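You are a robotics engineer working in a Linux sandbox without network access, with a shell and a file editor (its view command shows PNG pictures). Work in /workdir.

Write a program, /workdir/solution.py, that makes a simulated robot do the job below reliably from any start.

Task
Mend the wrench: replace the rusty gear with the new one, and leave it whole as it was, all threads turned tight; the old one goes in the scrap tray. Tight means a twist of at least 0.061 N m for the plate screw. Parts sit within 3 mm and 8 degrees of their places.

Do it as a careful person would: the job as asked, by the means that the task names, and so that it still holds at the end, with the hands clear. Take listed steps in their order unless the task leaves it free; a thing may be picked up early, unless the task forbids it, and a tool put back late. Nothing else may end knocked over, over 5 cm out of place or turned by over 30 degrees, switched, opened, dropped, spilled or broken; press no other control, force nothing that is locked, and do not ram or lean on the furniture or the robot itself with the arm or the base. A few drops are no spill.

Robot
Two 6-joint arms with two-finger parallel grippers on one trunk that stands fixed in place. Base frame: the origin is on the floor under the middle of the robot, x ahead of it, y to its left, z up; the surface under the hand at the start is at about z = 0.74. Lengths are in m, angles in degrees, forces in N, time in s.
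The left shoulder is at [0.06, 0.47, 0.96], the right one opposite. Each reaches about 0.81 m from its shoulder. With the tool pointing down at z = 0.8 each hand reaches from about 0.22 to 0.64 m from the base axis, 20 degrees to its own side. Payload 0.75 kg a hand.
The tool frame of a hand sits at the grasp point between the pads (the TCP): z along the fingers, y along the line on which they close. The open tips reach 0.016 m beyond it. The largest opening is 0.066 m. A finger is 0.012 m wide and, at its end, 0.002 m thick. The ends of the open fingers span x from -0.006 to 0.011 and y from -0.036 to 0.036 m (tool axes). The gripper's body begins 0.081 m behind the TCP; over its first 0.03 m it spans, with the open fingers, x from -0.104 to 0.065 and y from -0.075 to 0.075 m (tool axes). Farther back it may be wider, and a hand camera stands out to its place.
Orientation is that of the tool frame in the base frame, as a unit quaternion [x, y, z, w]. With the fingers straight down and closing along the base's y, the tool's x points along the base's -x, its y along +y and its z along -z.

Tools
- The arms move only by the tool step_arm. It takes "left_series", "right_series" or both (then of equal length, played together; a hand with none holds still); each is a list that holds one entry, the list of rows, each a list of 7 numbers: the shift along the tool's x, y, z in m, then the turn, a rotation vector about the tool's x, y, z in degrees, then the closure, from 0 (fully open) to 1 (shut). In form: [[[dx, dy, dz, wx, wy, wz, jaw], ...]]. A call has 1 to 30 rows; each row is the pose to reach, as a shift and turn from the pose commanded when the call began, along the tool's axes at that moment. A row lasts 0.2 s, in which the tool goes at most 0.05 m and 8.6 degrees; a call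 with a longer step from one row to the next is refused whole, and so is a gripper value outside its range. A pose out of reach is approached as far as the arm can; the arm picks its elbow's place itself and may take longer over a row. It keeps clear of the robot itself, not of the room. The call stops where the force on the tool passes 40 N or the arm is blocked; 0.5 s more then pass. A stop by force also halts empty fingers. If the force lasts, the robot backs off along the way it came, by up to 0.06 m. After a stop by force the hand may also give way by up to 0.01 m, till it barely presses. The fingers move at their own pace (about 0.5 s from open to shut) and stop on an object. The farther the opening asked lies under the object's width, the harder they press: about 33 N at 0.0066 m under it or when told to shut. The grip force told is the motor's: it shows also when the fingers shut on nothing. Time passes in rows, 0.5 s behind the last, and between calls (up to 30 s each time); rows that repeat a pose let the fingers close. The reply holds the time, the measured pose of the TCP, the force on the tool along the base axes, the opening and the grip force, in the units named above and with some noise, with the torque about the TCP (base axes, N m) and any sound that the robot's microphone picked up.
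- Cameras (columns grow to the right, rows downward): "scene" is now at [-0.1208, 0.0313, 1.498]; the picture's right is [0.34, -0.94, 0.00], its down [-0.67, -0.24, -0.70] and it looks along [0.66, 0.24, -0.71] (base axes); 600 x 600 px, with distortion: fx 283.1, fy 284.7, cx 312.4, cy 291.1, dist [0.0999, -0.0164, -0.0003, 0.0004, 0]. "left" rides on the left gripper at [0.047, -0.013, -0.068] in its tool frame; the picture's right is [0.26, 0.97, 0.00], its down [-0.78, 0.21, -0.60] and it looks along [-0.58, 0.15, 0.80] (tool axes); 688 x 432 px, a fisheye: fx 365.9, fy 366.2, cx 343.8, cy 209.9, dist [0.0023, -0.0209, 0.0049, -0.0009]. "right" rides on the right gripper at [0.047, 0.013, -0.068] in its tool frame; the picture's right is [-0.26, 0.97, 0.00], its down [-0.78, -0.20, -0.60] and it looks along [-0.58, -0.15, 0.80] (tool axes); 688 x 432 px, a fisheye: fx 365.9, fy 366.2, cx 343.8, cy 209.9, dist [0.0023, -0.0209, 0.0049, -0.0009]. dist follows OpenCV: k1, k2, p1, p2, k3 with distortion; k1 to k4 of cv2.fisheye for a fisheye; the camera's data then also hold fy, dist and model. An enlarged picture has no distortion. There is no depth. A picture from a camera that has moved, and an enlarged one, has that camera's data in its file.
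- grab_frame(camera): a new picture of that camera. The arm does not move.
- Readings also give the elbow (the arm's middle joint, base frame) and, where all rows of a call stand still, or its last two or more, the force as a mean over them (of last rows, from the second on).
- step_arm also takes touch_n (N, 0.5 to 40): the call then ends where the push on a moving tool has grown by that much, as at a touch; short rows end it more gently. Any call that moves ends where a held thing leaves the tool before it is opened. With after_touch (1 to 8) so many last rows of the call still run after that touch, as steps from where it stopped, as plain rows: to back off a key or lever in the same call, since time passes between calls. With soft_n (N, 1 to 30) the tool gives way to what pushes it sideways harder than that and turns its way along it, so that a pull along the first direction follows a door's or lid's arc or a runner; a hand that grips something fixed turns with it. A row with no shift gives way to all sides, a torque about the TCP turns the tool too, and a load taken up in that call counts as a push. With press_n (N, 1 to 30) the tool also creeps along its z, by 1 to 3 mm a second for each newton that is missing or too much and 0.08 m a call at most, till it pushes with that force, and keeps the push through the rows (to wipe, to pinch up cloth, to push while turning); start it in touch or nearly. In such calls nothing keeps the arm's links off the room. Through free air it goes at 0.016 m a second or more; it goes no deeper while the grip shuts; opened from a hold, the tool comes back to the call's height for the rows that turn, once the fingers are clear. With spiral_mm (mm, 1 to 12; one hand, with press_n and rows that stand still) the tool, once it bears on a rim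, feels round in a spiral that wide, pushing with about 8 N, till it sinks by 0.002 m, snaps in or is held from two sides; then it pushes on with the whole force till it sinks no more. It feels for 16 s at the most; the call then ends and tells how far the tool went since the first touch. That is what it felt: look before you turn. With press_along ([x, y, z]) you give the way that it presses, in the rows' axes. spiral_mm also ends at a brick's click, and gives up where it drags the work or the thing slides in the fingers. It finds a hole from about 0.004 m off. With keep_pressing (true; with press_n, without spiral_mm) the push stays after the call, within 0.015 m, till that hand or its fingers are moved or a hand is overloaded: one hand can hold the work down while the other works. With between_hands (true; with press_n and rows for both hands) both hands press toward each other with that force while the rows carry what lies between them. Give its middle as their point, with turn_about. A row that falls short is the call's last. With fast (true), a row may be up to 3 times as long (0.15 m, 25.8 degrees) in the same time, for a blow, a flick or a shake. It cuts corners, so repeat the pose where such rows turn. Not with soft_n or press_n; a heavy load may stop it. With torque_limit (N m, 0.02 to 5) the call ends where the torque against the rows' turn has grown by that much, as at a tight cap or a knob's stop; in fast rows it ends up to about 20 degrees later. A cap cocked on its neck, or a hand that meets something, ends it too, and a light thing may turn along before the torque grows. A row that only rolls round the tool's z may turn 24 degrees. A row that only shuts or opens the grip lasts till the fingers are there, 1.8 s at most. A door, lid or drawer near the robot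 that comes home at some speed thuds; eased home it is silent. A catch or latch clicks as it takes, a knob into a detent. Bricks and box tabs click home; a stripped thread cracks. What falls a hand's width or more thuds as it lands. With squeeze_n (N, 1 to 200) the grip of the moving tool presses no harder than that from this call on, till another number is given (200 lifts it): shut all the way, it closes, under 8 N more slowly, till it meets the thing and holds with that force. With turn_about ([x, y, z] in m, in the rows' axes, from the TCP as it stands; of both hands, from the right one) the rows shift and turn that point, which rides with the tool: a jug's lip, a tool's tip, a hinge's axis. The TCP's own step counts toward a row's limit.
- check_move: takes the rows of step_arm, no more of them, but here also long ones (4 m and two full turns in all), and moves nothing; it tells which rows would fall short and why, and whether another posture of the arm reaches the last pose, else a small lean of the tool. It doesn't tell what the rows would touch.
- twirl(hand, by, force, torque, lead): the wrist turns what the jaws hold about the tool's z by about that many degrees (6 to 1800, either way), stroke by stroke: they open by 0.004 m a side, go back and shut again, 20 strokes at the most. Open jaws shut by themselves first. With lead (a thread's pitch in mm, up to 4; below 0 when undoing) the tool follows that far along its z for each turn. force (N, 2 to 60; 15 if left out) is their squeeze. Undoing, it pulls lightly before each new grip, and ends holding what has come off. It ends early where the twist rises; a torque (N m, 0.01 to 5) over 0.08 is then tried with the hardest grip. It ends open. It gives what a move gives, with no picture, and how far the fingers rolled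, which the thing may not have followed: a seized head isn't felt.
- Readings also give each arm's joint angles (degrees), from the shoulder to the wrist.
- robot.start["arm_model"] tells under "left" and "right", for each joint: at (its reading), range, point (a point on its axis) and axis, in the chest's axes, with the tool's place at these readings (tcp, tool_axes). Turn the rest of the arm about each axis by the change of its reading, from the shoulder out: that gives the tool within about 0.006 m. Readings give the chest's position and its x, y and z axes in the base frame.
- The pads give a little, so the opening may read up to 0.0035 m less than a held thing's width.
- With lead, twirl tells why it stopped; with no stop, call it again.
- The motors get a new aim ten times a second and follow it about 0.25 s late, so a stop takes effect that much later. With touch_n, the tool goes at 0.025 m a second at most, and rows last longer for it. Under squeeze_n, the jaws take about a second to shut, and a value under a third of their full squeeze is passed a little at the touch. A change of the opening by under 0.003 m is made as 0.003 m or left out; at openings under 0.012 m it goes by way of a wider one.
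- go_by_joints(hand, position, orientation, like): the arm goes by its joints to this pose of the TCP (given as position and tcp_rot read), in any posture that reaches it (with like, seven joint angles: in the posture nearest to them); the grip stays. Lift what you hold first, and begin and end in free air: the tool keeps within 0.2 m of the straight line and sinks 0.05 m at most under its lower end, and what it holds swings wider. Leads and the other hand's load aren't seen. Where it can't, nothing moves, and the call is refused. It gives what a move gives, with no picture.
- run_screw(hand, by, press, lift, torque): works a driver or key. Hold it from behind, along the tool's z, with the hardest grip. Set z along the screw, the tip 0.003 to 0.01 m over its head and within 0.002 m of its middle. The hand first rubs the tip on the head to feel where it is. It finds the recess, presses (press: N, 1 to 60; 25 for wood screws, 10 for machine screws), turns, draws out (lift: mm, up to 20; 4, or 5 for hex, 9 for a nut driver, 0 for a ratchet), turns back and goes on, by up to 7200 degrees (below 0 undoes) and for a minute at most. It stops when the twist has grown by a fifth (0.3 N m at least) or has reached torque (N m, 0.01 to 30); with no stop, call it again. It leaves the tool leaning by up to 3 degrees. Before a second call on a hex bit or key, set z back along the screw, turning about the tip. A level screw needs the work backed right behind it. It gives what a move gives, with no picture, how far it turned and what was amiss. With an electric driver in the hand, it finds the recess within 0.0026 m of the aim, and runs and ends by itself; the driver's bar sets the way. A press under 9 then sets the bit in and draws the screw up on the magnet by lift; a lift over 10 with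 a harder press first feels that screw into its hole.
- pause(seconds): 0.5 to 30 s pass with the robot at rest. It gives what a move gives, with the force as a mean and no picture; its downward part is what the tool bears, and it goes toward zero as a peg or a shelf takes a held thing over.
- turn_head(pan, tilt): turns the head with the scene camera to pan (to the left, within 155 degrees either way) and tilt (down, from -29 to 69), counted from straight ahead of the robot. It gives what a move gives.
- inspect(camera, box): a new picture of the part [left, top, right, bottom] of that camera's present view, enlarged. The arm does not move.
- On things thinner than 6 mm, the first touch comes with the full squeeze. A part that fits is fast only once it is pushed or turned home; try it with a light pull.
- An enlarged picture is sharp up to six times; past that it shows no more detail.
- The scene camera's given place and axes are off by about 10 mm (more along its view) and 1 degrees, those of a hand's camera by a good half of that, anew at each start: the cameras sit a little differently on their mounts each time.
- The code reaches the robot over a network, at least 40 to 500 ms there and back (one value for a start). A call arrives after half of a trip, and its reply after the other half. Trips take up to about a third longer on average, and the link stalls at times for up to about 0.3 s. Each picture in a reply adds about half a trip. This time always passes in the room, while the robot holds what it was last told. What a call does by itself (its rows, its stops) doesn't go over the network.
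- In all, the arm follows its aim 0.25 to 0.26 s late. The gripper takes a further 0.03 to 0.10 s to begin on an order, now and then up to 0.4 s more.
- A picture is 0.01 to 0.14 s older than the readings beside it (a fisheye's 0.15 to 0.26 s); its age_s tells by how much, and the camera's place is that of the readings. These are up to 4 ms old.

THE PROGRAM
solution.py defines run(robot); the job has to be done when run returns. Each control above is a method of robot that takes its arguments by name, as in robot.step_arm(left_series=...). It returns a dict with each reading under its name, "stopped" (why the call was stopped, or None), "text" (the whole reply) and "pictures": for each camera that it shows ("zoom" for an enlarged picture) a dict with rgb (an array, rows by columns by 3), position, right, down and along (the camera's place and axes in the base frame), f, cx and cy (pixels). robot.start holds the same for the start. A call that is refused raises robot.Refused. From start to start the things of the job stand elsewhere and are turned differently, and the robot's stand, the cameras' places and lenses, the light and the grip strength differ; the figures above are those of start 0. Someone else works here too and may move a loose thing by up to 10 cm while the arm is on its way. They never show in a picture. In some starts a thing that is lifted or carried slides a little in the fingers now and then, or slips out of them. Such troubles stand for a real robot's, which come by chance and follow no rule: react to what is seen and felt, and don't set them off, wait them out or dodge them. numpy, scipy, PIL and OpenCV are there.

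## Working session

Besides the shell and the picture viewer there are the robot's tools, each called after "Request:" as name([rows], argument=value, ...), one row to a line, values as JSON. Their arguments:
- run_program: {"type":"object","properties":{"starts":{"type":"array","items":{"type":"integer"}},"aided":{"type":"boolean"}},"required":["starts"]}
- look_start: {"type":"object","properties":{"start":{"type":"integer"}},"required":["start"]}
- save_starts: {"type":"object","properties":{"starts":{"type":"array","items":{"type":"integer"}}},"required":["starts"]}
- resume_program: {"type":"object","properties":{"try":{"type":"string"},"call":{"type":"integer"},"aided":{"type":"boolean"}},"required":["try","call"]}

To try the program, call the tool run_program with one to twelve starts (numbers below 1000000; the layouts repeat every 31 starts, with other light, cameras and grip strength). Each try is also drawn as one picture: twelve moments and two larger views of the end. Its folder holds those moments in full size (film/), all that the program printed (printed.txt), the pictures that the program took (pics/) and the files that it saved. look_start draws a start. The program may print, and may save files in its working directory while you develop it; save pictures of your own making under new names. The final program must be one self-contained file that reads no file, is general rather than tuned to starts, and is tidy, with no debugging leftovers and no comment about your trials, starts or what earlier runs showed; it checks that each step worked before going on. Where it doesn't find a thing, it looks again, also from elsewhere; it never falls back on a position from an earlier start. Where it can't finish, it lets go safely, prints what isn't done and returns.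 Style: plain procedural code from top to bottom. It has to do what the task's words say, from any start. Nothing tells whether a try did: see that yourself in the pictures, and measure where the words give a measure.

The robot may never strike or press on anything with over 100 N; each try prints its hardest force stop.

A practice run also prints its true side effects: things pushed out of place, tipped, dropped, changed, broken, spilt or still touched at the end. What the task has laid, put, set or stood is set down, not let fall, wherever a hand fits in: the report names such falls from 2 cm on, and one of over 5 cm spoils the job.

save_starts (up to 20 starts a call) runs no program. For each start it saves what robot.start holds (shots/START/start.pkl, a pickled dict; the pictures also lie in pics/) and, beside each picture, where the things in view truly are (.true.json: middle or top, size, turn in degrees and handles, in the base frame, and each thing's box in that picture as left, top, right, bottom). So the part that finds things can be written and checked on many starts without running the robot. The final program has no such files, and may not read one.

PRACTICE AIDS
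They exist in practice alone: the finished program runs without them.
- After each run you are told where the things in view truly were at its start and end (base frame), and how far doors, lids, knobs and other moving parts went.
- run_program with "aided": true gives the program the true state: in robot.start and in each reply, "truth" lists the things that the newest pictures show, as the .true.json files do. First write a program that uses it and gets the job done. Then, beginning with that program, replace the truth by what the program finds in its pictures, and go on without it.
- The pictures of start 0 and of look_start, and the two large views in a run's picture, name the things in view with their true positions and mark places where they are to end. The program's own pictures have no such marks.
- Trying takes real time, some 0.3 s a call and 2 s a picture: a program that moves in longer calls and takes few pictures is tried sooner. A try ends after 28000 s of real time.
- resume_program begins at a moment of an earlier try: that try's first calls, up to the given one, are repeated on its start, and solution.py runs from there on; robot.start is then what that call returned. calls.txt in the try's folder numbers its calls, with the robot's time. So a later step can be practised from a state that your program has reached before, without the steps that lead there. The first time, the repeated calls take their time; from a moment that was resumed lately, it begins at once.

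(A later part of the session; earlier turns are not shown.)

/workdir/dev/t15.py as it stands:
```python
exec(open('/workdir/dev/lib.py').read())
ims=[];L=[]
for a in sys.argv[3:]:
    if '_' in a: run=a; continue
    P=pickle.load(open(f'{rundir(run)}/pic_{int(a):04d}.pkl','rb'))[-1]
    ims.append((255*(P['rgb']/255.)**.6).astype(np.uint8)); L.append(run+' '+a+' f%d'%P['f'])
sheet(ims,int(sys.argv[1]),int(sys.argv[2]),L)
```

View /workdir/start0/pics/000_scene.png

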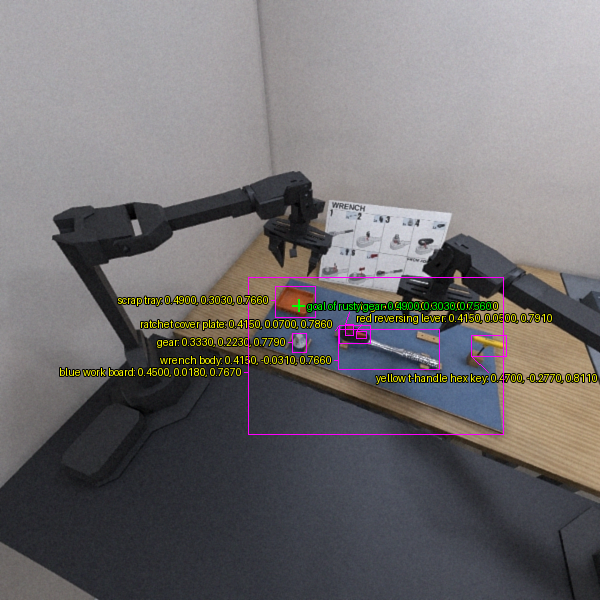

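```bash
cd /workdir; cut -c1-230 runs/021_start0/log.txt | head -120
```

```text
[5] fit 0.1s cam [-8.07 21.92 16.29 -1.08  0.34 -0.76] board 94%/389 plate 100%/54 lever 75%/19 rusty gear 65%/13 near screw 55%/15 far screw 35%/9
[6] glide miss [-0.5  0.2 -1.2] t 9.9 tool [  0.47  89.68 161.2    0.44  -0.24 -90.2 ] lag [ 0.16  0.14 -0.    0.1  -0.45 -0.65] F [-8.2, 6.4, -1.0] T [-0.07, -0.03, 0.13] w 0.0501 0.1
[7] fit 0.1s cam [-2.5  -5.01 11.88  0.07  0.12 -0.12] finger -1 91%/93 finger 1 100%/94
[8] set_jaws t 11.4 tool [  0.27  89.47 161.2    0.4   -0.21 -90.8 ] lag [ 0.14  0.14 -0.01  0.05 -0.45 -0.02] F [-6.77, 5.45, -0.34] T [-0.01, -0.11, 0.11] w 0.066 0.1
[9] fit 0.3s cam [ 20.29  14.95 -14.86   2.84  -1.15  -3.09] board 90%/261 body 97%/39 plate 80%/87 lever 85%/28 rusty gear 48%/27 near screw 65%/20 far screw 71%/21
[9]      body on None [ 0.03 -0.    0.    0.    0.   -0.  ] sd [0.31 0.31 0.   0.   0.   0.21]
[10] glide miss [-0.9  2.6 -3.2] t 15.3 tool [ -19.2    87.6   143.19   -0.87   -0.54 -170.  ] lag [ 0.34 -1.13  0.75  0.14 -0.22 -0.32] F [7.2, -6.6, -0.9] T [-0.09, 0.0, 0.16] w 0.066 0.2
[12] fit 0.2s cam [-0.45  0.36 -0.76  0.04  0.16 -0.09] board 90%/408 body 94%/142 plate 94%/259 lever 87%/87 rusty gear 59%/74 near screw 58%/70 far screw 75%/77
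[12]      body on None [ 0.12 -0.1   0.    0.    0.   -0.07] sd [0.1  0.13 0.   0.   0.   0.09]
[13] glide miss [-0.6  0.7 -1.1] t 19.5 tool [  0.68   9.27 111.1    0.01   0.17 -89.8 ] lag [ 0.41 -0.01  0.25  0.17 -0.62  0.37] F [-8.0, 8.9, -1.0] T [-0.03, -0.11, -0.12] w 0.066 0.0
[15] fit 0.4s cam [-1.8  -0.33 -0.42 -0.03 -0.03 -0.02] board 95%/341 body 98%/167 plate 96%/294 lever 87%/109 rusty gear 69%/78 near screw 74%/82 far screw 75%/73
[15]      body on None [-0.   -0.09  0.    0.    0.    0.05] sd [0.09 0.09 0.   0.   0.   0.09]
[16] glide miss [-0.4  1.3 -1.2] t 24.0 tool [-19.72  -1.29 111.23  -0.2   -0.29   0.2 ] lag [ 0.31 -1.49  0.92  0.25 -0.68  0.14] F [4.8, -5.0, -3.0] T [-0.02, -0.1, -0.09] w 0.066 0.1
[18] fit 0.2s cam [-0.02  0.33 -0.35 -0.02  0.1   0.04] board 79%/311 body 94%/146 plate 84%/253 lever 85%/94 rusty gear 83%/79 near screw 75%/95 far screw 40%/8
[18]      body on None [-0.05 -0.09  0.    0.    0.    0.11] sd [0.11 0.12 0.   0.   0.   0.11]
[19] glide miss [-1.   1.1 -0.8] t 28.4 tool [  0.96 -31.05  95.78  -0.04  -0.02  90.  ] lag [ 0.37 -0.04  0.26  0.29 -0.42  0.51] F [-9.2, 10.9, -0.4] T [-0.08, -0.13, -0.15] w 0.066 0.0
[21] fit 0.2s cam [ 0.19 -0.24  0.37 -0.14 -0.01  0.03] board 78%/398 body 96%/161 plate 98%/271 lever 80%/130 rusty gear 86%/82 near screw 62%/86 far screw 77%/88
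[21]      body on None [-0.05 -0.08  0.    0.    0.    0.01] sd [0.11 0.15 0.   0.   0.   0.09]
[21] errors [ 0.23  0.7  -0.53 -3.2   0.73 -0.44  0.    0.45 -0.06  0.11 -0.02  0.  ]
[22] gear [-82. 135.] tray [ 75. 215.]
[23]    truth gear [0.333, 0.223, 0.779] 147.0 0 [0.752, 0.807]
[23]    truth ratchet cover plate [0.415, 0.07, 0.786] -90.0 0 [0.78, 0.792]
[23]    truth plate screw [0.403, 0.038, 0.78] -90.0 0 [0.772, 0.789]
[23]    truth plate screw [0.427, 0.038, 0.78] -90.0 0 [0.772, 0.789]
[23]    truth red reversing lever [0.415, 0.05, 0.791] -90.0 0 [0.784, 0.797]
[23]    truth rusty gear [0.415, 0.088, 0.785] -90.0 0 [0.758, 0.813]
[23]    truth wrench body [0.415, -0.031, 0.766] -90.0 0 [0.752, 0.78]
[23]    truth blue work board [0.45, 0.018, 0.767] -90.0 0 [0.74, 0.794]
[23]    truth scrap tray [0.49, 0.303, 0.766] -90.0 0 [0.752, 0.78]
[23]    truth yellow t-handle hex key [0.47, -0.277, 0.811] -90.0 0 [0.756, 0.867]
[23]    truth wrench leaflet [0.773, 0.076, 0.873] -82.0 0 [0.74, 1.005]
[25] fit 0.2s cam [ 0.01  0.03  0.13 -0.04 -0.01  0.01] board 79%/286 body 94%/168 plate 98%/270 lever 81%/138 rusty gear 85%/84 near screw 60%/100 far screw 71%/97
[25]      body on None [ 0.   -0.07  0.    0.    0.   -0.03] sd [0.1  0.13 0.   0.   0.   0.13]
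[25]      plate on body [-0.08  0.09 28.    0.    0.    0.07] sd [0.07 0.08 0.   0.   0.   0.13]
[25]      lever on pawl [-0.09  0.12 32.    0.    0.   -0.2 ] sd [0.08 0.12 0.   0.   0.   0.3 ]
[25]      rusty gear on body [-0.04 -0.21  6.    0.    0.    0.28] sd [0.1  0.15 0.   0.   0.   0.68]
[26] glide miss [1.1 2.2 1.9] t 32.0 tool [ -1.16 -29.33  73.61  -0.14   0.04  89.5 ] lag [-0.21 -0.09  1.03  0.13 -0.66 -0.22] F [-0.2, -0.8, 3.0] T [0.08, 0.08, 0.06] w 0.0244 0.1
[27] steer miss [  1.1   0.2 -11.7] t 33.4 tool [ -1.17 -27.49  62.17   0.35   0.08  89.4 ] lag [-0.25  0.11  0.65  0.07 -0.22  0.31] F [0.17, -0.58, 2.69] T [-0.03, 0.05, -0.07] w 0.0244 0.1
[28] steer miss [ 0.9  0.5 -7. ] t 34.7 tool [ -0.93 -27.86  57.54   0.41   0.09  89.4 ] lag [-0.34  0.15  0.83  0.1  -0.76  0.4 ] F [-0.36, 0.0, 2.9] T [0.05, 0.12, -0.03] w 0.0244 0.1
[29] steer miss [ 1.3 -1.  -1.1] t 36.0 tool [ -1.26 -26.37  51.55   0.77   0.39  89.7 ] lag [-0.33 -0.14  0.87  0.05 -0.79  0.27] F [-4.05, 4.01, 2.52] T [0.07, 0.07, -0.13] w 0.0244 0.0
[30] steer miss [-0.1 -0.4 -0.4] t 37.3 tool [  0.08 -26.97  50.87   0.5    0.15  89.8 ] lag [-0.31 -0.17  1.01  0.15 -0.85  0.21] F [-2.93, 2.6, 2.56] T [-0.02, 0.04, -0.03] w 0.0244 0.0
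[31] set_jaws t 38.4 tool [  0.74 -27.59  50.66   0.31  -0.02  89.8 ] lag [-0.3  -0.19  1.01  0.16 -0.56  0.21] F [3.5, -4.1, 5.16] T [0.16, 0.13, -0.12] w 0.0127 33.2
[32] steer miss [ 0.9 -1.  19.1] t 39.7 tool [ -0.12 -26.67  51.53   0.47   0.13  89.8 ] lag [-0.3  -2.14  0.78  0.13 -0.08  0.19] F [5.73, -7.95, -8.15] T [-0.22, -0.31, -0.12] w 0.0127 33.5
[33] steer miss [ 1.  -0.9 19. ] t 41.0 tool [ -0.21 -26.69  51.65   0.42   0.08  89.8 ] lag [-0.31 -2.86  0.56  0.12  0.12  0.19] F [13.29, -16.27, -13.18] T [0.01, -0.03, -0.12] w 0.0127 32.7
[34] steer miss [ 1.  -0.9 18.9] t 42.4 tool [ -0.19 -26.68  51.74   0.4    0.1   89.9 ] lag [-0.3  -3.64  0.44  0.08  0.19  0.13] F [12.35, -14.86, -17.55] T [-0.26, -0.14, -0.09] w 0.0127 33.2
[35] step_arm  None ['heard: pop']
[35] steer miss [-3.1  2.7 -7.7] t 43.7 tool [  3.37 -29.89  78.36  -1.03  -1.41  89.8 ] lag [-0.31 -1.68  0.47  0.29 -0.5   0.04] F [0.63, -0.99, -5.79] T [-0.12, -0.04, -0.08] w 0.0127 33.4
[37] fit 0.2s cam [-0.1  -0.09  0.08 -0.07 -0.02 -0.02] board 93%/165 body 95%/138 plate 98%/162 lever 70%/135 rusty gear 91%/49 near screw 57%/90 far screw 69%/103
[37]      body on None [-0.64  0.55  0.    0.    0.    0.03] sd [0.12 0.15 0.   0.   0.   0.11]
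[37]      lever on hand [ -1.42   0.5  -19.51   0.48   0.01 -90.15] sd [0.35 0.13 0.32 0.37 1.16 0.43]
[38] glide miss [-1.4  1.5 -2.3] t 45.9 tool [  4.65 -31.38  96.69  -1.21  -1.4   89.9 ] lag [-0.26 -1.88  0.48  0.16 -0.62 -0.01] F [0.6, -1.3, -4.8] T [-0.06, -0.11, -0.08] w 0.0127 33.2
[39] glide miss [-2.2  1.5 -5. ] t 49.6 tool [-76.42  -1.63  99.23  -1.02  -0.15   0.3 ] lag [ 0.51 -1.31  0.92  0.1  -0.66 -0.45] F [7.8, -9.4, -2.1] T [0.05, 0.15, 0.13] w 0.0127 33.1
[40] glide miss [ 0.5 -0.5  1.1] t 51.3 tool [-79.09   0.11  38.47  -0.48  -0.16  -0.3 ] lag [ 0.37  0.42  0.26  0.43  0.   -0.28] F [1.1, -0.7, 3.1] T [0.03, 0.09, 0.06] w 0.0127 33.0
[42] fit 0.2s cam [ 0.21  0.14  0.07 -0.01 -0.04 -0.02] board 67%/203 body 97%/41 plate 72%/51 lever 74%/136
[42]      body on None [-0.61  0.52  0.    0.    0.    0.03] sd [0.29 0.21 0.   0.   0.   0.25]
[42]      lever on hand [ -1.3    0.39 -19.59   0.75  -0.07 -90.48] sd [0.34 0.14 0.32 0.37 1.17 0.43]
[43] steer miss [  0.5  -0.4 -10.8] t 53.5 tool [-79.18   0.19  28.44  -0.52  -0.01   0.3 ] lag [ 0.33  0.61 -0.03  0.26  0.12  0.15] F [1.52, -1.17, 2.71] T [0.06, 0.08, -0.09] w 0.0127 33.1
[44] steer miss [ 1.2 -1.4 -4.8] t 54.8 tool [-79.8    1.06  22.36  -0.25   0.21   0.4 ] lag [ 0.28  0.64 -0.23  0.31 -0.13  0.04] F [-1.46, 2.66, 2.66] T [0.04, 0.07, -0.07] w 0.0127 32.9
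[45] steer miss [ 2.  -2.2 -0.6] t 56.1 tool [-80.53   1.81  18.19   0.05   0.42   0.4 ] lag [ 0.2   0.56 -0.37  0.35 -0.51  0.01] F [-5.1, 7.33, 4.24] T [0.1, 0.05, 0.0] w 0.0127 32.8
[46] steer miss [ 0.7 -0.3 -0.5] t 57.4 tool [-79.27   0.02  18.13  -0.28   0.23   0.3 ] lag [ 0.16  0.58 -0.28  0.29 -0.55  0.16] F [-4.39, 6.0, 5.53] T [0.14, 0.07, 0.01] w 0.0127 33.4
[47] set_jaws t 58.5 tool [-78.38  -0.05  17.34  -0.35   0.     0.3 ] lag [ 0.18  0.5  -0.3   0.48 -0.25  0.07] F [-3.77, 5.44, 3.29] T [0.04, 0.11, -0.02] w 0.0298 0.0
[48] steer miss [-1.2  1.2  9. ] t 59.8 tool [-77.25  -1.11  28.39  -0.7   -0.38   0.2 ] lag [ 0.17 -1.14 -0.28  0.46 -0.12  0.05] F [1.58, -1.17, -4.75] T [-0.14, -0.04, -0.03] w 0.0298 0.0
[49] steer miss [-1.   0.9 -1.2] t 61.1 tool [-77.48  -0.83  38.5   -0.7   -0.45   0.3 ] lag [ 0.14 -1.22 -0.33  0.57  0.04 -0.11] F [1.3, -0.9, -4.94] T [-0.11, -0.02, -0.05] w 0.0298 0.2
[50] glide miss [-0.5  1.8 -3.1] t 62.9 tool [-77.01  -2.54  94.12  -1.06  -0.49   0.4 ] lag [ 0.14 -1.41 -0.01  0.34 -0.18 -0.03] F [0.2, 0.4, -4.4] T [-0.02, -0.1, -0.01] w 0.0298 0.2
[51] glide miss [-2.9 -1.2 -0.1] t 64.2 tool [-77.23   1.15  90.1    0.15  -0.35   0.  ] lag [ 0.48  0.14  0.53  0.52 -0.08 -0.11] F [-0.2, 1.0, 2.7] T [-0.02, 0.01, 0.08] w 0.0658 0.0
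[53] fit 0.3s cam [-0.24  0.05  0.35 -0.03  0.02  0.01] board 78%/327 body 97%/96 pawl 89%/29 plate 86%/136 lever 81%/122 rusty gear 81%/33 near screw 86%/23 far screw 88%/27
[53]      body on None [-0.53  0.43  0.    0.    0.    0.16] sd [0.13 0.15 0.   0.   0.   0.17]
[53]      lever on None [-81.63   0.03   0.     0.     0.   -89.59] sd [0.12 0.12 0.   0.   0.   0.33]
[54] glide miss [-0.7  3.1 -4.9] t 67.5 tool [-96.44 132.14 104.94  -0.93  -0.69   0.1 ] lag [-0.53 -0.76  0.78  0.26 -0.48 -0.49] F [5.2, -6.1, -2.1] T [0.12, 0.07, 0.09] w 0.0658 0.0
[56] fit 0.1s cam [-0.11  0.11 -0.32  0.04 -0.04 -0.02] board 90%/444 body 55%/12 plate 10%/9
[56]      body on None [-0.5   0.47  0.    0.    0.    0.16] sd [0.44 0.67 0.   0.   0.   0.25]
[57] glide miss [-2.4 -0.1 -1.8] t 73.0 tool [ -70.04  146.72  101.83   -0.42   -0.39 -130.2 ] lag [-0.23  0.46 -0.32 -0.08 -0.17  0.05] F [-4.6, 2.6, 0.8] T [0.1, 0.07, 0.05] w 0.0658 0.0
[59] fit 0.1s cam [-0.28  0.2   0.39 -0.02  0.08 -0.03] board 77%/463 body 40%/10 plate 30%/10
[59]      body on None [-0.51  0.52  0.    0.    0.    0.16] sd [0.48 0.56 0.   0.   0.   0.25]
[61] glide miss [-0.   2.1 -0.2] t 81.8 tool [-79.37 118.21 100.2   -0.36   0.02 100.  ] lag [ 0.3   0.4  -0.19  0.01 -0.16  0.57] F [-4.3, 3.9, 2.2] T [0.05, -0.01, -0.15] w 0.0658 0.1
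[63] fit 0.1s cam [-0.07  0.19  0.18  0.02  0.07  0.05] board 81%/388
[64] glide miss [1.2 1.6 1.6] t 86.5 tool [ 73.86 213.42 128.38  -0.23   0.17   0.1 ] lag [-0.48  0.31 -0.54 -0.3   0.11 -0.55] F [-9.3, 2.3, 0.1] T [-0.03, -0.08, 0.12] w 0.0658 0.1
[66] fit 0.1s cam [ 0.24  0.54  0.41  0.13 -0.08  0.  ] board 80%/86
[67]    truth gear [0.333, 0.223, 0.779] 147.0 0 [0.752, 0.807]
[67]    truth ratchet cover plate [0.414, 0.071, 0.786] -90.0 0 [0.78, 0.792]
[67]    truth plate screw [0.403, 0.039, 0.78] -90.0 0 [0.772, 0.789]
[67]    truth plate screw [0.427, 0.039, 0.78] -90.0 0 [0.772, 0.789]
[67]    truth red reversing lever [0.325, 0.088, 0.758] -179.0 0 [0.752, 0.765]
[67]    truth rusty gear [0.414, 0.089, 0.785] -90.0 0 [0.758, 0.813]
[67]    truth scrap tray [0.49, 0.303, 0.766] -90.0 0 [0.752, 0.78]
[67]    truth yellow t-handle hex key [0.47, -0.277, 0.811] -90.0 0 [0.756, 0.867]
[67]    truth blue work board [0.45, 0.018, 0.767] -90.0 0 [0.74, 0.794]
[67]    truth wrench body [0.415, -0.03, 0.766] -90.0 0 [0.752, 0.78]
[67]    truth wrench leaflet [0.773, 0.076, 0.873] -82.0 0 [0.74, 1.005]
[67] CHECKPOINT lever
[68] glide miss [-1.1  0.  -0.1] t 91.3 tool [  1.01 -50.16  88.13   0.58  -0.32 -90.2 ] lag [ 0.22 -0.11  0.29  0.33 -0.75 -0.62] F [-9.3, 11.6, -0.1] T [-0.06, -0.08, 0.1] w 0.0658 0.0
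[70] fit 0.2s cam [ 0.06  0.01  0.12 -0.01  0.08  0.08] board 99%/154 body 97%/82 pawl 29%/121 plate 100%/162 rusty gear 26%/30 near screw 82%/109 far screw 74%/116
[70]      body on None [-0.54  0.51  0.    0.    0.    0.16] sd [0.23 0.3  0.   0.   0.   0.11]
[70]      near screw on plate [-12.04 -50.24   3.77   0.     0.     0.  ] sd [0.07 0.17 0.46 0.   0.   0.  ]
[70]      far screw on plate [ 12.02 -50.16   4.2    0.     0.     0.  ] sd [0.11 0.15 0.42 0.   0.   0.  ]
[71] glide miss [1.8 2.6 2.2] t 95.8 tool [ -1.79 -52.5   85.77  -0.39  -0.03   0.  ] lag [-0.34 -1.47  0.52  0.24 -0.13  0.24] F [10.1, -13.3, -2.2] T [0.06, 0.04, -0.13] w 0.0658 0.1
[73] fit 0.1s cam [ 0.03  0.2  -0.37  0.05 -0.01 -0.03] board 94%/133 body 91%/111 pawl 61%/131 plate 98%/216 rusty gear 79%/29 near screw 54%/115 far screw 58%/115
[73]      body on None [-0.6   0.64  0.    0.    0.    0.16] sd [0.12 0.16 0.   0.   0.   0.11]
[73]      near screw on plate [-11.87 -50.12   3.43   0.     0.     0.  ] sd [0.15 0.1  0.46 0.   0.   0.  ]
[73]      far screw on plate [ 12.15 -50.14   4.16   0.     0.     0.  ] sd [0.18 0.08 0.36 0.   0.   0.  ]
[74] glide miss [-1.9  1.8 -3.3] t 97.9 tool [  0.06 -54.08  94.31  -0.52  -0.16   0.  ] lag [-0.32 -1.88  0.85  0.26 -0.82  0.26] F [-1.6, 0.6, -4.2] T [-0.07, -0.06, -0.05] w 0.0658 0.0
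[75] glide miss [-1.2  1.8 -2.8] t 101.5 tool [  1.08 -51.69  90.81  -0.33  -0.43  90.2 ] lag [-0.4  -1.53  1.13  0.33 -0.74  0.13] F [5.1, -6.4, -2.3] T [-0.05, -0.01, -0.11] w 0.0658 0.0
[77] fit 0.3s cam [ 0.22  0.1  -0.07 -0.02 -0.01  0.02] board 76%/265 body 96%/165 pawl 38%/116 plate 84%/223 rusty gear 86%/38 near screw 62%/116 far screw 61%/111
[77]      body on None [-0.56  0.58  0.    0.    0.    0.1 ] sd [0.09 0.13 0.   0.   0.   0.1 ]
[77]      near screw on plate [-12.11 -50.1    3.95   0.     0.     0.  ] sd [0.11 0.16 0.39 0.   0.   0.  ]
[77]      far screw on plate [ 12.14 -49.99   3.43   0.     0.     0.  ] sd [0.07 0.17 0.43 0.   0.   0.  ]
[78] glide miss [-4.2  3.3  0. ] t 104.2 tool [ 15.22 -51.03  71.98  -0.69  -0.55 110.4 ] lag [-0.28 -0.34  0.69  0.35 -0.47  0.21] F [-0.2, -0.7, 1.7] T [0.13, 0.01, -0.15] w 0.0163 0.1
[79] steer miss [  0.1  -0.8 -12.5] t 105.5 tool [ 11.28 -47.2   62.19   0.49   0.82 110.3 ] lag [-0.2  -0.17  0.79  0.26 -0.62 -0.03] F [-5.07, 4.58, 1.89] T [-0.02, -0.09, 0.06] w 0.0163 0.1
[80] steer miss [-1.2  0.5 -9.6] t 106.8 tool [ 12.49 -48.42  59.27   0.18   0.56 110.3 ] lag [-0.12  0.03  1.05  0.29 -0.57 -0.09] F [0.97, -1.5, 3.06] T [0.11, 0.02, 0.08] w 0.0163 0.0
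[81] steer miss [ 1.3 -2.6 -2.5] t 108.2 tool [ 10.23 -45.56  52.19   0.98   1.26 110.3 ] lag [-0.03 -0.19  1.02  0.29 -0.95 -0.16] F [-5.19, 6.05, 1.94] T [-0.03, 0.03, 0.06] w 0.0163 0.1
[82] steer miss [ 0.2 -0.2 -0.4] t 109.5 tool [ 11.18 -47.74  50.05   0.29   0.84 110.4 ] lag [ 0.02 -0.1   0.9   0.18 -0.58 -0.25] F [1.36, -2.06, 2.28] T [0.12, 0.06, 0.07] w 0.0163 0.1
[83] roll t 113.4 tool [ 11.09 -46.44  48.08   0.66   1.05 150.9 ] lag [ 0.07 -0.37  1.05  0.26 -0.86 -0.62] F [-10.0, 10.5, 2.6] T [-0.12, -0.04, 0.11] w 0.0163 0.3
[84] steer miss [-0.8 -1.7  1.6] t 114.7 tool [ 11.41 -46.93  48.06   0.27   0.82 150.6 ] lag [ 0.21 -1.52  0.76  0.38 -0.44 -0.63] F [8.31, -8.79, -2.3] T [-0.03, -0.13, 0.09] w 0.0163 0.1
[85] steer miss [-0.4 -1.7  1.2] t 116.1 tool [ 10.96 -46.94  48.46   0.35   0.91 150.2 ] lag [ 0.32 -1.76  0.98  0.42 -1.   -0.38] F [3.31, -3.01, -3.71] T [0.13, 0.02, 0.08] w 0.0163 0.0
[86] steer miss [-0.8 -0.7  0.9] t 117.4 tool [ 11.34 -47.88  48.81   0.     0.71 150.2 ] lag [ 0.43 -1.82  0.93  0.33 -0.59 -0.34] F [3.9, -3.9, -3.61] T [-0.07, -0.11, 0.06] w 0.0163 0.0
[87] steer miss [0.6 0.8 1. ] t 118.7 tool [  9.94 -49.37  48.74  -0.02   0.65 150.  ] lag [ 0.33 -2.    1.07  0.34 -0.68 -0.33] F [6.76, -6.73, -3.92] T [0.0, -0.09, -0.01] w 0.0163 0.1
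[88] set_jaws t 119.9 tool [ 10.36 -48.57  48.77   0.18   0.57 150.  ] lag [ 0.35 -2.    1.08  0.53 -0.79 -0.35] F [8.38, -8.47, -1.56] T [-0.02, 0.08, 0.06] w 0.0072 32.0
[88] UNDO LIMIT 0.03
[89] roll t 121.8 tool [  10.03  -49.71   49.05   -0.13    0.52 -170.5 ] lag [ 0.31 -1.9   0.93  0.36 -0.47  0.17] F [6.2, -6.7, 0.3] T [-0.08, -0.09, -0.11] w 0.0072 33.3
[90]    truth plate screw [0.403, 0.038, 0.78] -90.0 0 [0.772, 0.789]
```

```bash
cd /workdir; python3 dev/t15.py 4 450 021_start0 5 56 59 63 66 53 021_start6 5 63 66 70 73 25; cat runs/021_start0/printed.txt | tail -30; cat shots/0/pics/*scene*.true.json | head -80
```

```text
{"time_s": 0.0, "things": [{"name": "gear", "centre": [0.333, 0.223, 0.779], "size": [0.043, 0.043, 0.055], "yaw": 147.0, "tilt": 0, "foot_top_z": [0.752, 0.807], "box": [292, 333, 306, 352]}, {"name": "ratchet cover plate", "centre": [0.415, 0.07, 0.786], "size": [0.096, 0.06, 0.012], "yaw": -90.0, "tilt": 0, "foot_top_z": [0.78, 0.792], "box": [339, 325, 370, 343]}, {"name": "plate screw", "centre": [0.403, 0.038, 0.78], "size": [0.008, 0.008, 0.017], "yaw": -90.0, "tilt": 0, "foot_top_z": [0.772, 0.789]}, {"name": "plate screw", "centre": [0.427, 0.038, 0.78], "size": [0.008, 0.008, 0.017], "yaw": -90.0, "tilt": 0, "foot_top_z": [0.772, 0.789]}, {"name": "red reversing lever", "centre": [0.415, 0.05, 0.791], "size": [0.032, 0.014, 0.013], "yaw": -90.0, "tilt": 0, "foot_top_z": [0.784, 0.797], "box": [356, 331, 366, 338]}, {"name": "rusty gear", "centre": [0.415, 0.088, 0.785], "size": [0.043, 0.043, 0.055], "yaw": -90.0, "tilt": 0, "foot_top_z": [0.758, 0.813], "box": [345, 324, 353, 335]}, {"name": "scrap tray", "top": [0.49, 0.303, 0.756], "size": [0.1, 0.086], "yaw": -90.0}, {"name": "wrench body", "centre": [0.415, -0.031, 0.766],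 "size": [0.302, 0.064, 0.028], "yaw": -90.0, "tilt": 0, "foot_top_z": [0.752, 0.78], "box": [338, 329, 439, 369]}, {"name": "yellow t-handle hex key", "centre": [0.47, -0.277, 0.811], "size": [0.076, 0.015, 0.111], "yaw": -90.0, "tilt": 0, "foot_top_z": [0.756, 0.867], "box": [471, 335, 506, 356]}, {"name": "blue work board", "centre": [0.45, 0.018, 0.767], "size": [0.72, 0.32, 0.054], "yaw": -90.0, "tilt": 0, "foot_top_z": [0.74, 0.794], "box": [248, 277, 503, 434]}, {"name": "scrap tray", "centre": [0.49, 0.303, 0.766], "size": [0.115, 0.1, 0.028], "yaw": -90.0, "tilt": 0, "foot_top_z": [0.752, 0.78], "box": [275, 286, 315, 317]}]}
```

View /workdir/pics/m.png

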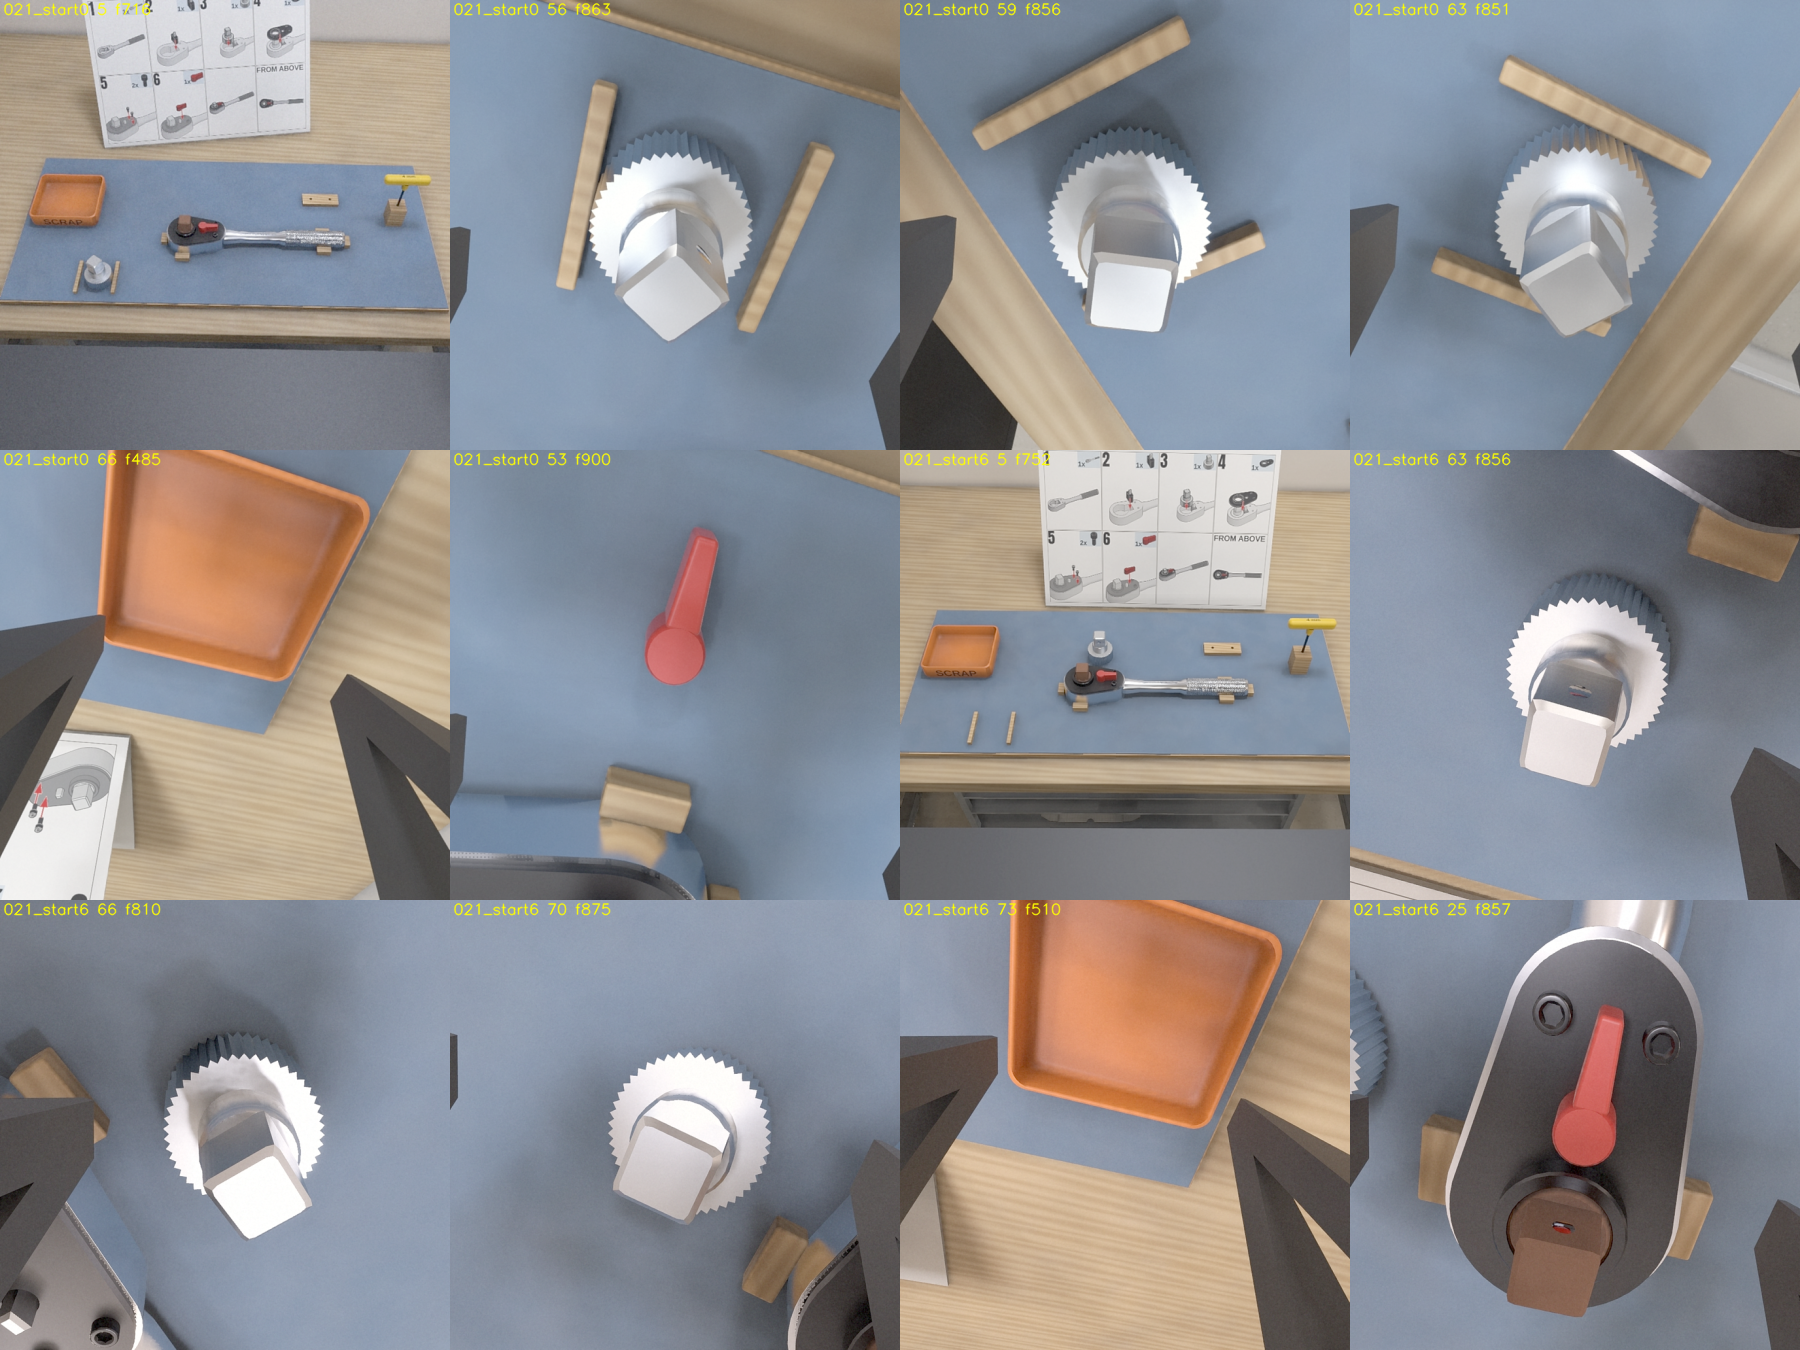

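```bash
cd /workdir; cat dev/x6.py dev/x7.py dev/x8.py; for r in runs/01[0-9]*; do echo $r $(wc -l < $r/log.txt) $(grep -c spiral $r/solution.py); done
```

```text
def run(robot):
    restore(Spy(robot), BLOB)
    glide(upright([.0,.09,.06],0)); state()
    arm=cell.arms['left']; q0=read_angles(); c0=angles_for(arm,cell.command['left'],q0); D=[]
    for j,st,n in ((0,.1,10),(1,.2,12),(2,.2,10),(3,.1,10),(4,.1,10)):
        for k in list(range(1,n+1))+list(range(n-1,-n//2-1,-1))+list(range(-n//2+1,1)):
            c=c0.copy(); c[j]+=k*st*DEG; P=forward(arm,c)[0]
            send('left',[P@yawed(2),P],hold=1)
            D.append((j,k*st,(c-q0)/DEG,(read_angles()-q0)/DEG,cell.reading['left_contact_force'],cell.reading['left_wrist_torque']))
            log(j,'%.1f'%(k*st),*D[-1][2:])
def run(robot):
    restore(Spy(robot), BLOB)
    lift(upright(SCREWS[0]+[0,0,.072],110),8*MM)
    glide(upright(SCREWS[1]+[0,0,.075],110)); state()
    roll(320,.016)
    lower(upright(SCREWS[1]+[0,0,.049],-210))
    for i in range(10):
        set_jaws(0); roll(-320,0); state('undo')
        if i<9: set_jaws(.015); roll(320,.015)
    set_jaws(.018)
    lift(upright(SCREWS[1]+[0,0,.072],110),8*MM)
    glide(upright([0,-.04,.10],90)); glide(upright([0,0,.09],90),width=.046)
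    r=look([0,-.015,.035],.05, plate=spread([1,1,0],[0,0,.3]), body=spread([1,1,0],[0,0,.3]))
    c=r['plate']['pose'][:3,3]*[1,1,0]
    lower(upright(c+[0,0,.0495],90))
    set_jaws(0,hold=2); state('shut'); snap([0,-.015,.035],.05)
    checkpoint('plate')
    lift(upright(c+[0,0,.1],90)); snap([0,-.015,.08],.05); truth(None,'left')
    travel(upright([0,.13,.06],90)); state()
    for b in ([180,200,330,350],): cell.robot.inspect(camera='scene',box=b)
    lower(upright([0,.13,.0],90)); snap([0,.115,.01],.05)
    set_jaws(.046); state('open'); truth(['plate'],'left')
    del cell.poses['plate']
    for yaw in (-60,0,90):
        travel(upright([0,-.01,.09],yaw),.05); look([0,-.02,.03],.05,body=spread([1,1,0],[0,0,.3]),rusty=spread([1,1,0],[0,0,10]))
    checkpoint('open')
    lower(upright([0,0,.061],90)); set_jaws(0,hold=2); state('shut')
    lift(upright([0,0,.1],90)); snap([0,0,.08],.04)
    travel(upright([.075,.215,.1],90)); lower(upright([.075,.215,.04],90)); set_jaws(.04); state('open'); snap([.075,.215,.03],.06)
    del cell.poses['rusty']
    for yaw in (-150,-60,0,90):
        travel(upright([0,-.01,.08],yaw),.066); look([0,-.02,.02],.05,body=spread([1,1,0],[0,0,.3]))
    checkpoint('empty')
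def run(robot):
    restore(Spy(robot), BLOB)
    c=np.array([-.0005,.0005,0])
    lift(upright(c+[0,0,.09],90))
    travel(upright([.083,.05,.04],90)); state()
    lower(upright([.083,.05,.019],90),force=5); snap([.083,.03,.01],.05)
    set_jaws(.046); state('open'); truth(['plate'],'left')
    cell.poses['plate']=frame([.083,.05,0])
    lift(upright([.083,.05,.05],90),8*MM); look([.083,.03,.01],.055,plate=spread([2,2,0],[0,0,2]))
    travel(upright([0,0,.085],90),.04)
    lower(upright(c+[0,0,.061],90)); set_jaws(0,hold=2); state('shut')
    lift(upright(c+[0,0,.09],90))
    travel(upright([.075,.215,.075],90)); lower(upright([.075,.215,.056],90),force=5); set_jaws(.04); state('open')
    del cell.poses['rusty']
    g=np.array([.324-.415,.042-.088,0]); cell.poses['gear']=frame(g)@yawed(42)
    for yaw,z in ((-48,.12),(-48,.085),(42,.085)):
        travel(upright(g+[0,0,z],yaw),.05); r=look(g+[0,0,.03],.04,gear=spread([2,2,0],[0,0,3]))
    lower(upright(g+[0,0,.054],42)); set_jaws(0,hold=2); state('shut')
    cell.poses['gear']=inverse(tool_pose())@cell.poses['gear']; cell.held=['gear']; log(p6(DOWN@cell.poses['gear']))
    look(g+[0,0,.03],.04,gear=spread([1,1,1],[1,2,2]))
    lift(upright(g+[0,0,.07],42))
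    look(g+[0,0,.045],.04,gear=spread([1,1,1],[1,2,2]))
    travel(upright(c+[0,0,.095],90)); state()
    look(c+[0,0,.07],.04,gear=spread([1,1,1],[1,2,2]),body=spread([1,1,0],[0,0,.3]))
    checkpoint('hover')
    off=(upright([0,0,0],90)@cell.poses['gear'])[:3,3]*[0,1,0]
    lower(upright(c-off+[0,0,.084],90)); lower(upright(c-off+[0,0,.078],90),force=4,pace=2*MM); lower(upright(c-off+[0,0,.057],90),force=5)
    snap(c+[0,0,.04],.04); truth(['gear'],'left')
    checkpoint('in')
runs/010_start3 40 0
runs/011_start3 33 0
runs/012_start3 112 0
runs/013_start3 157 0
runs/014_start3 115 0
runs/015_start3 85 0
runs/016_start3 109 0
runs/017_start3 234 0
runs/018_start3 283 0
runs/019_start3 1 0
```

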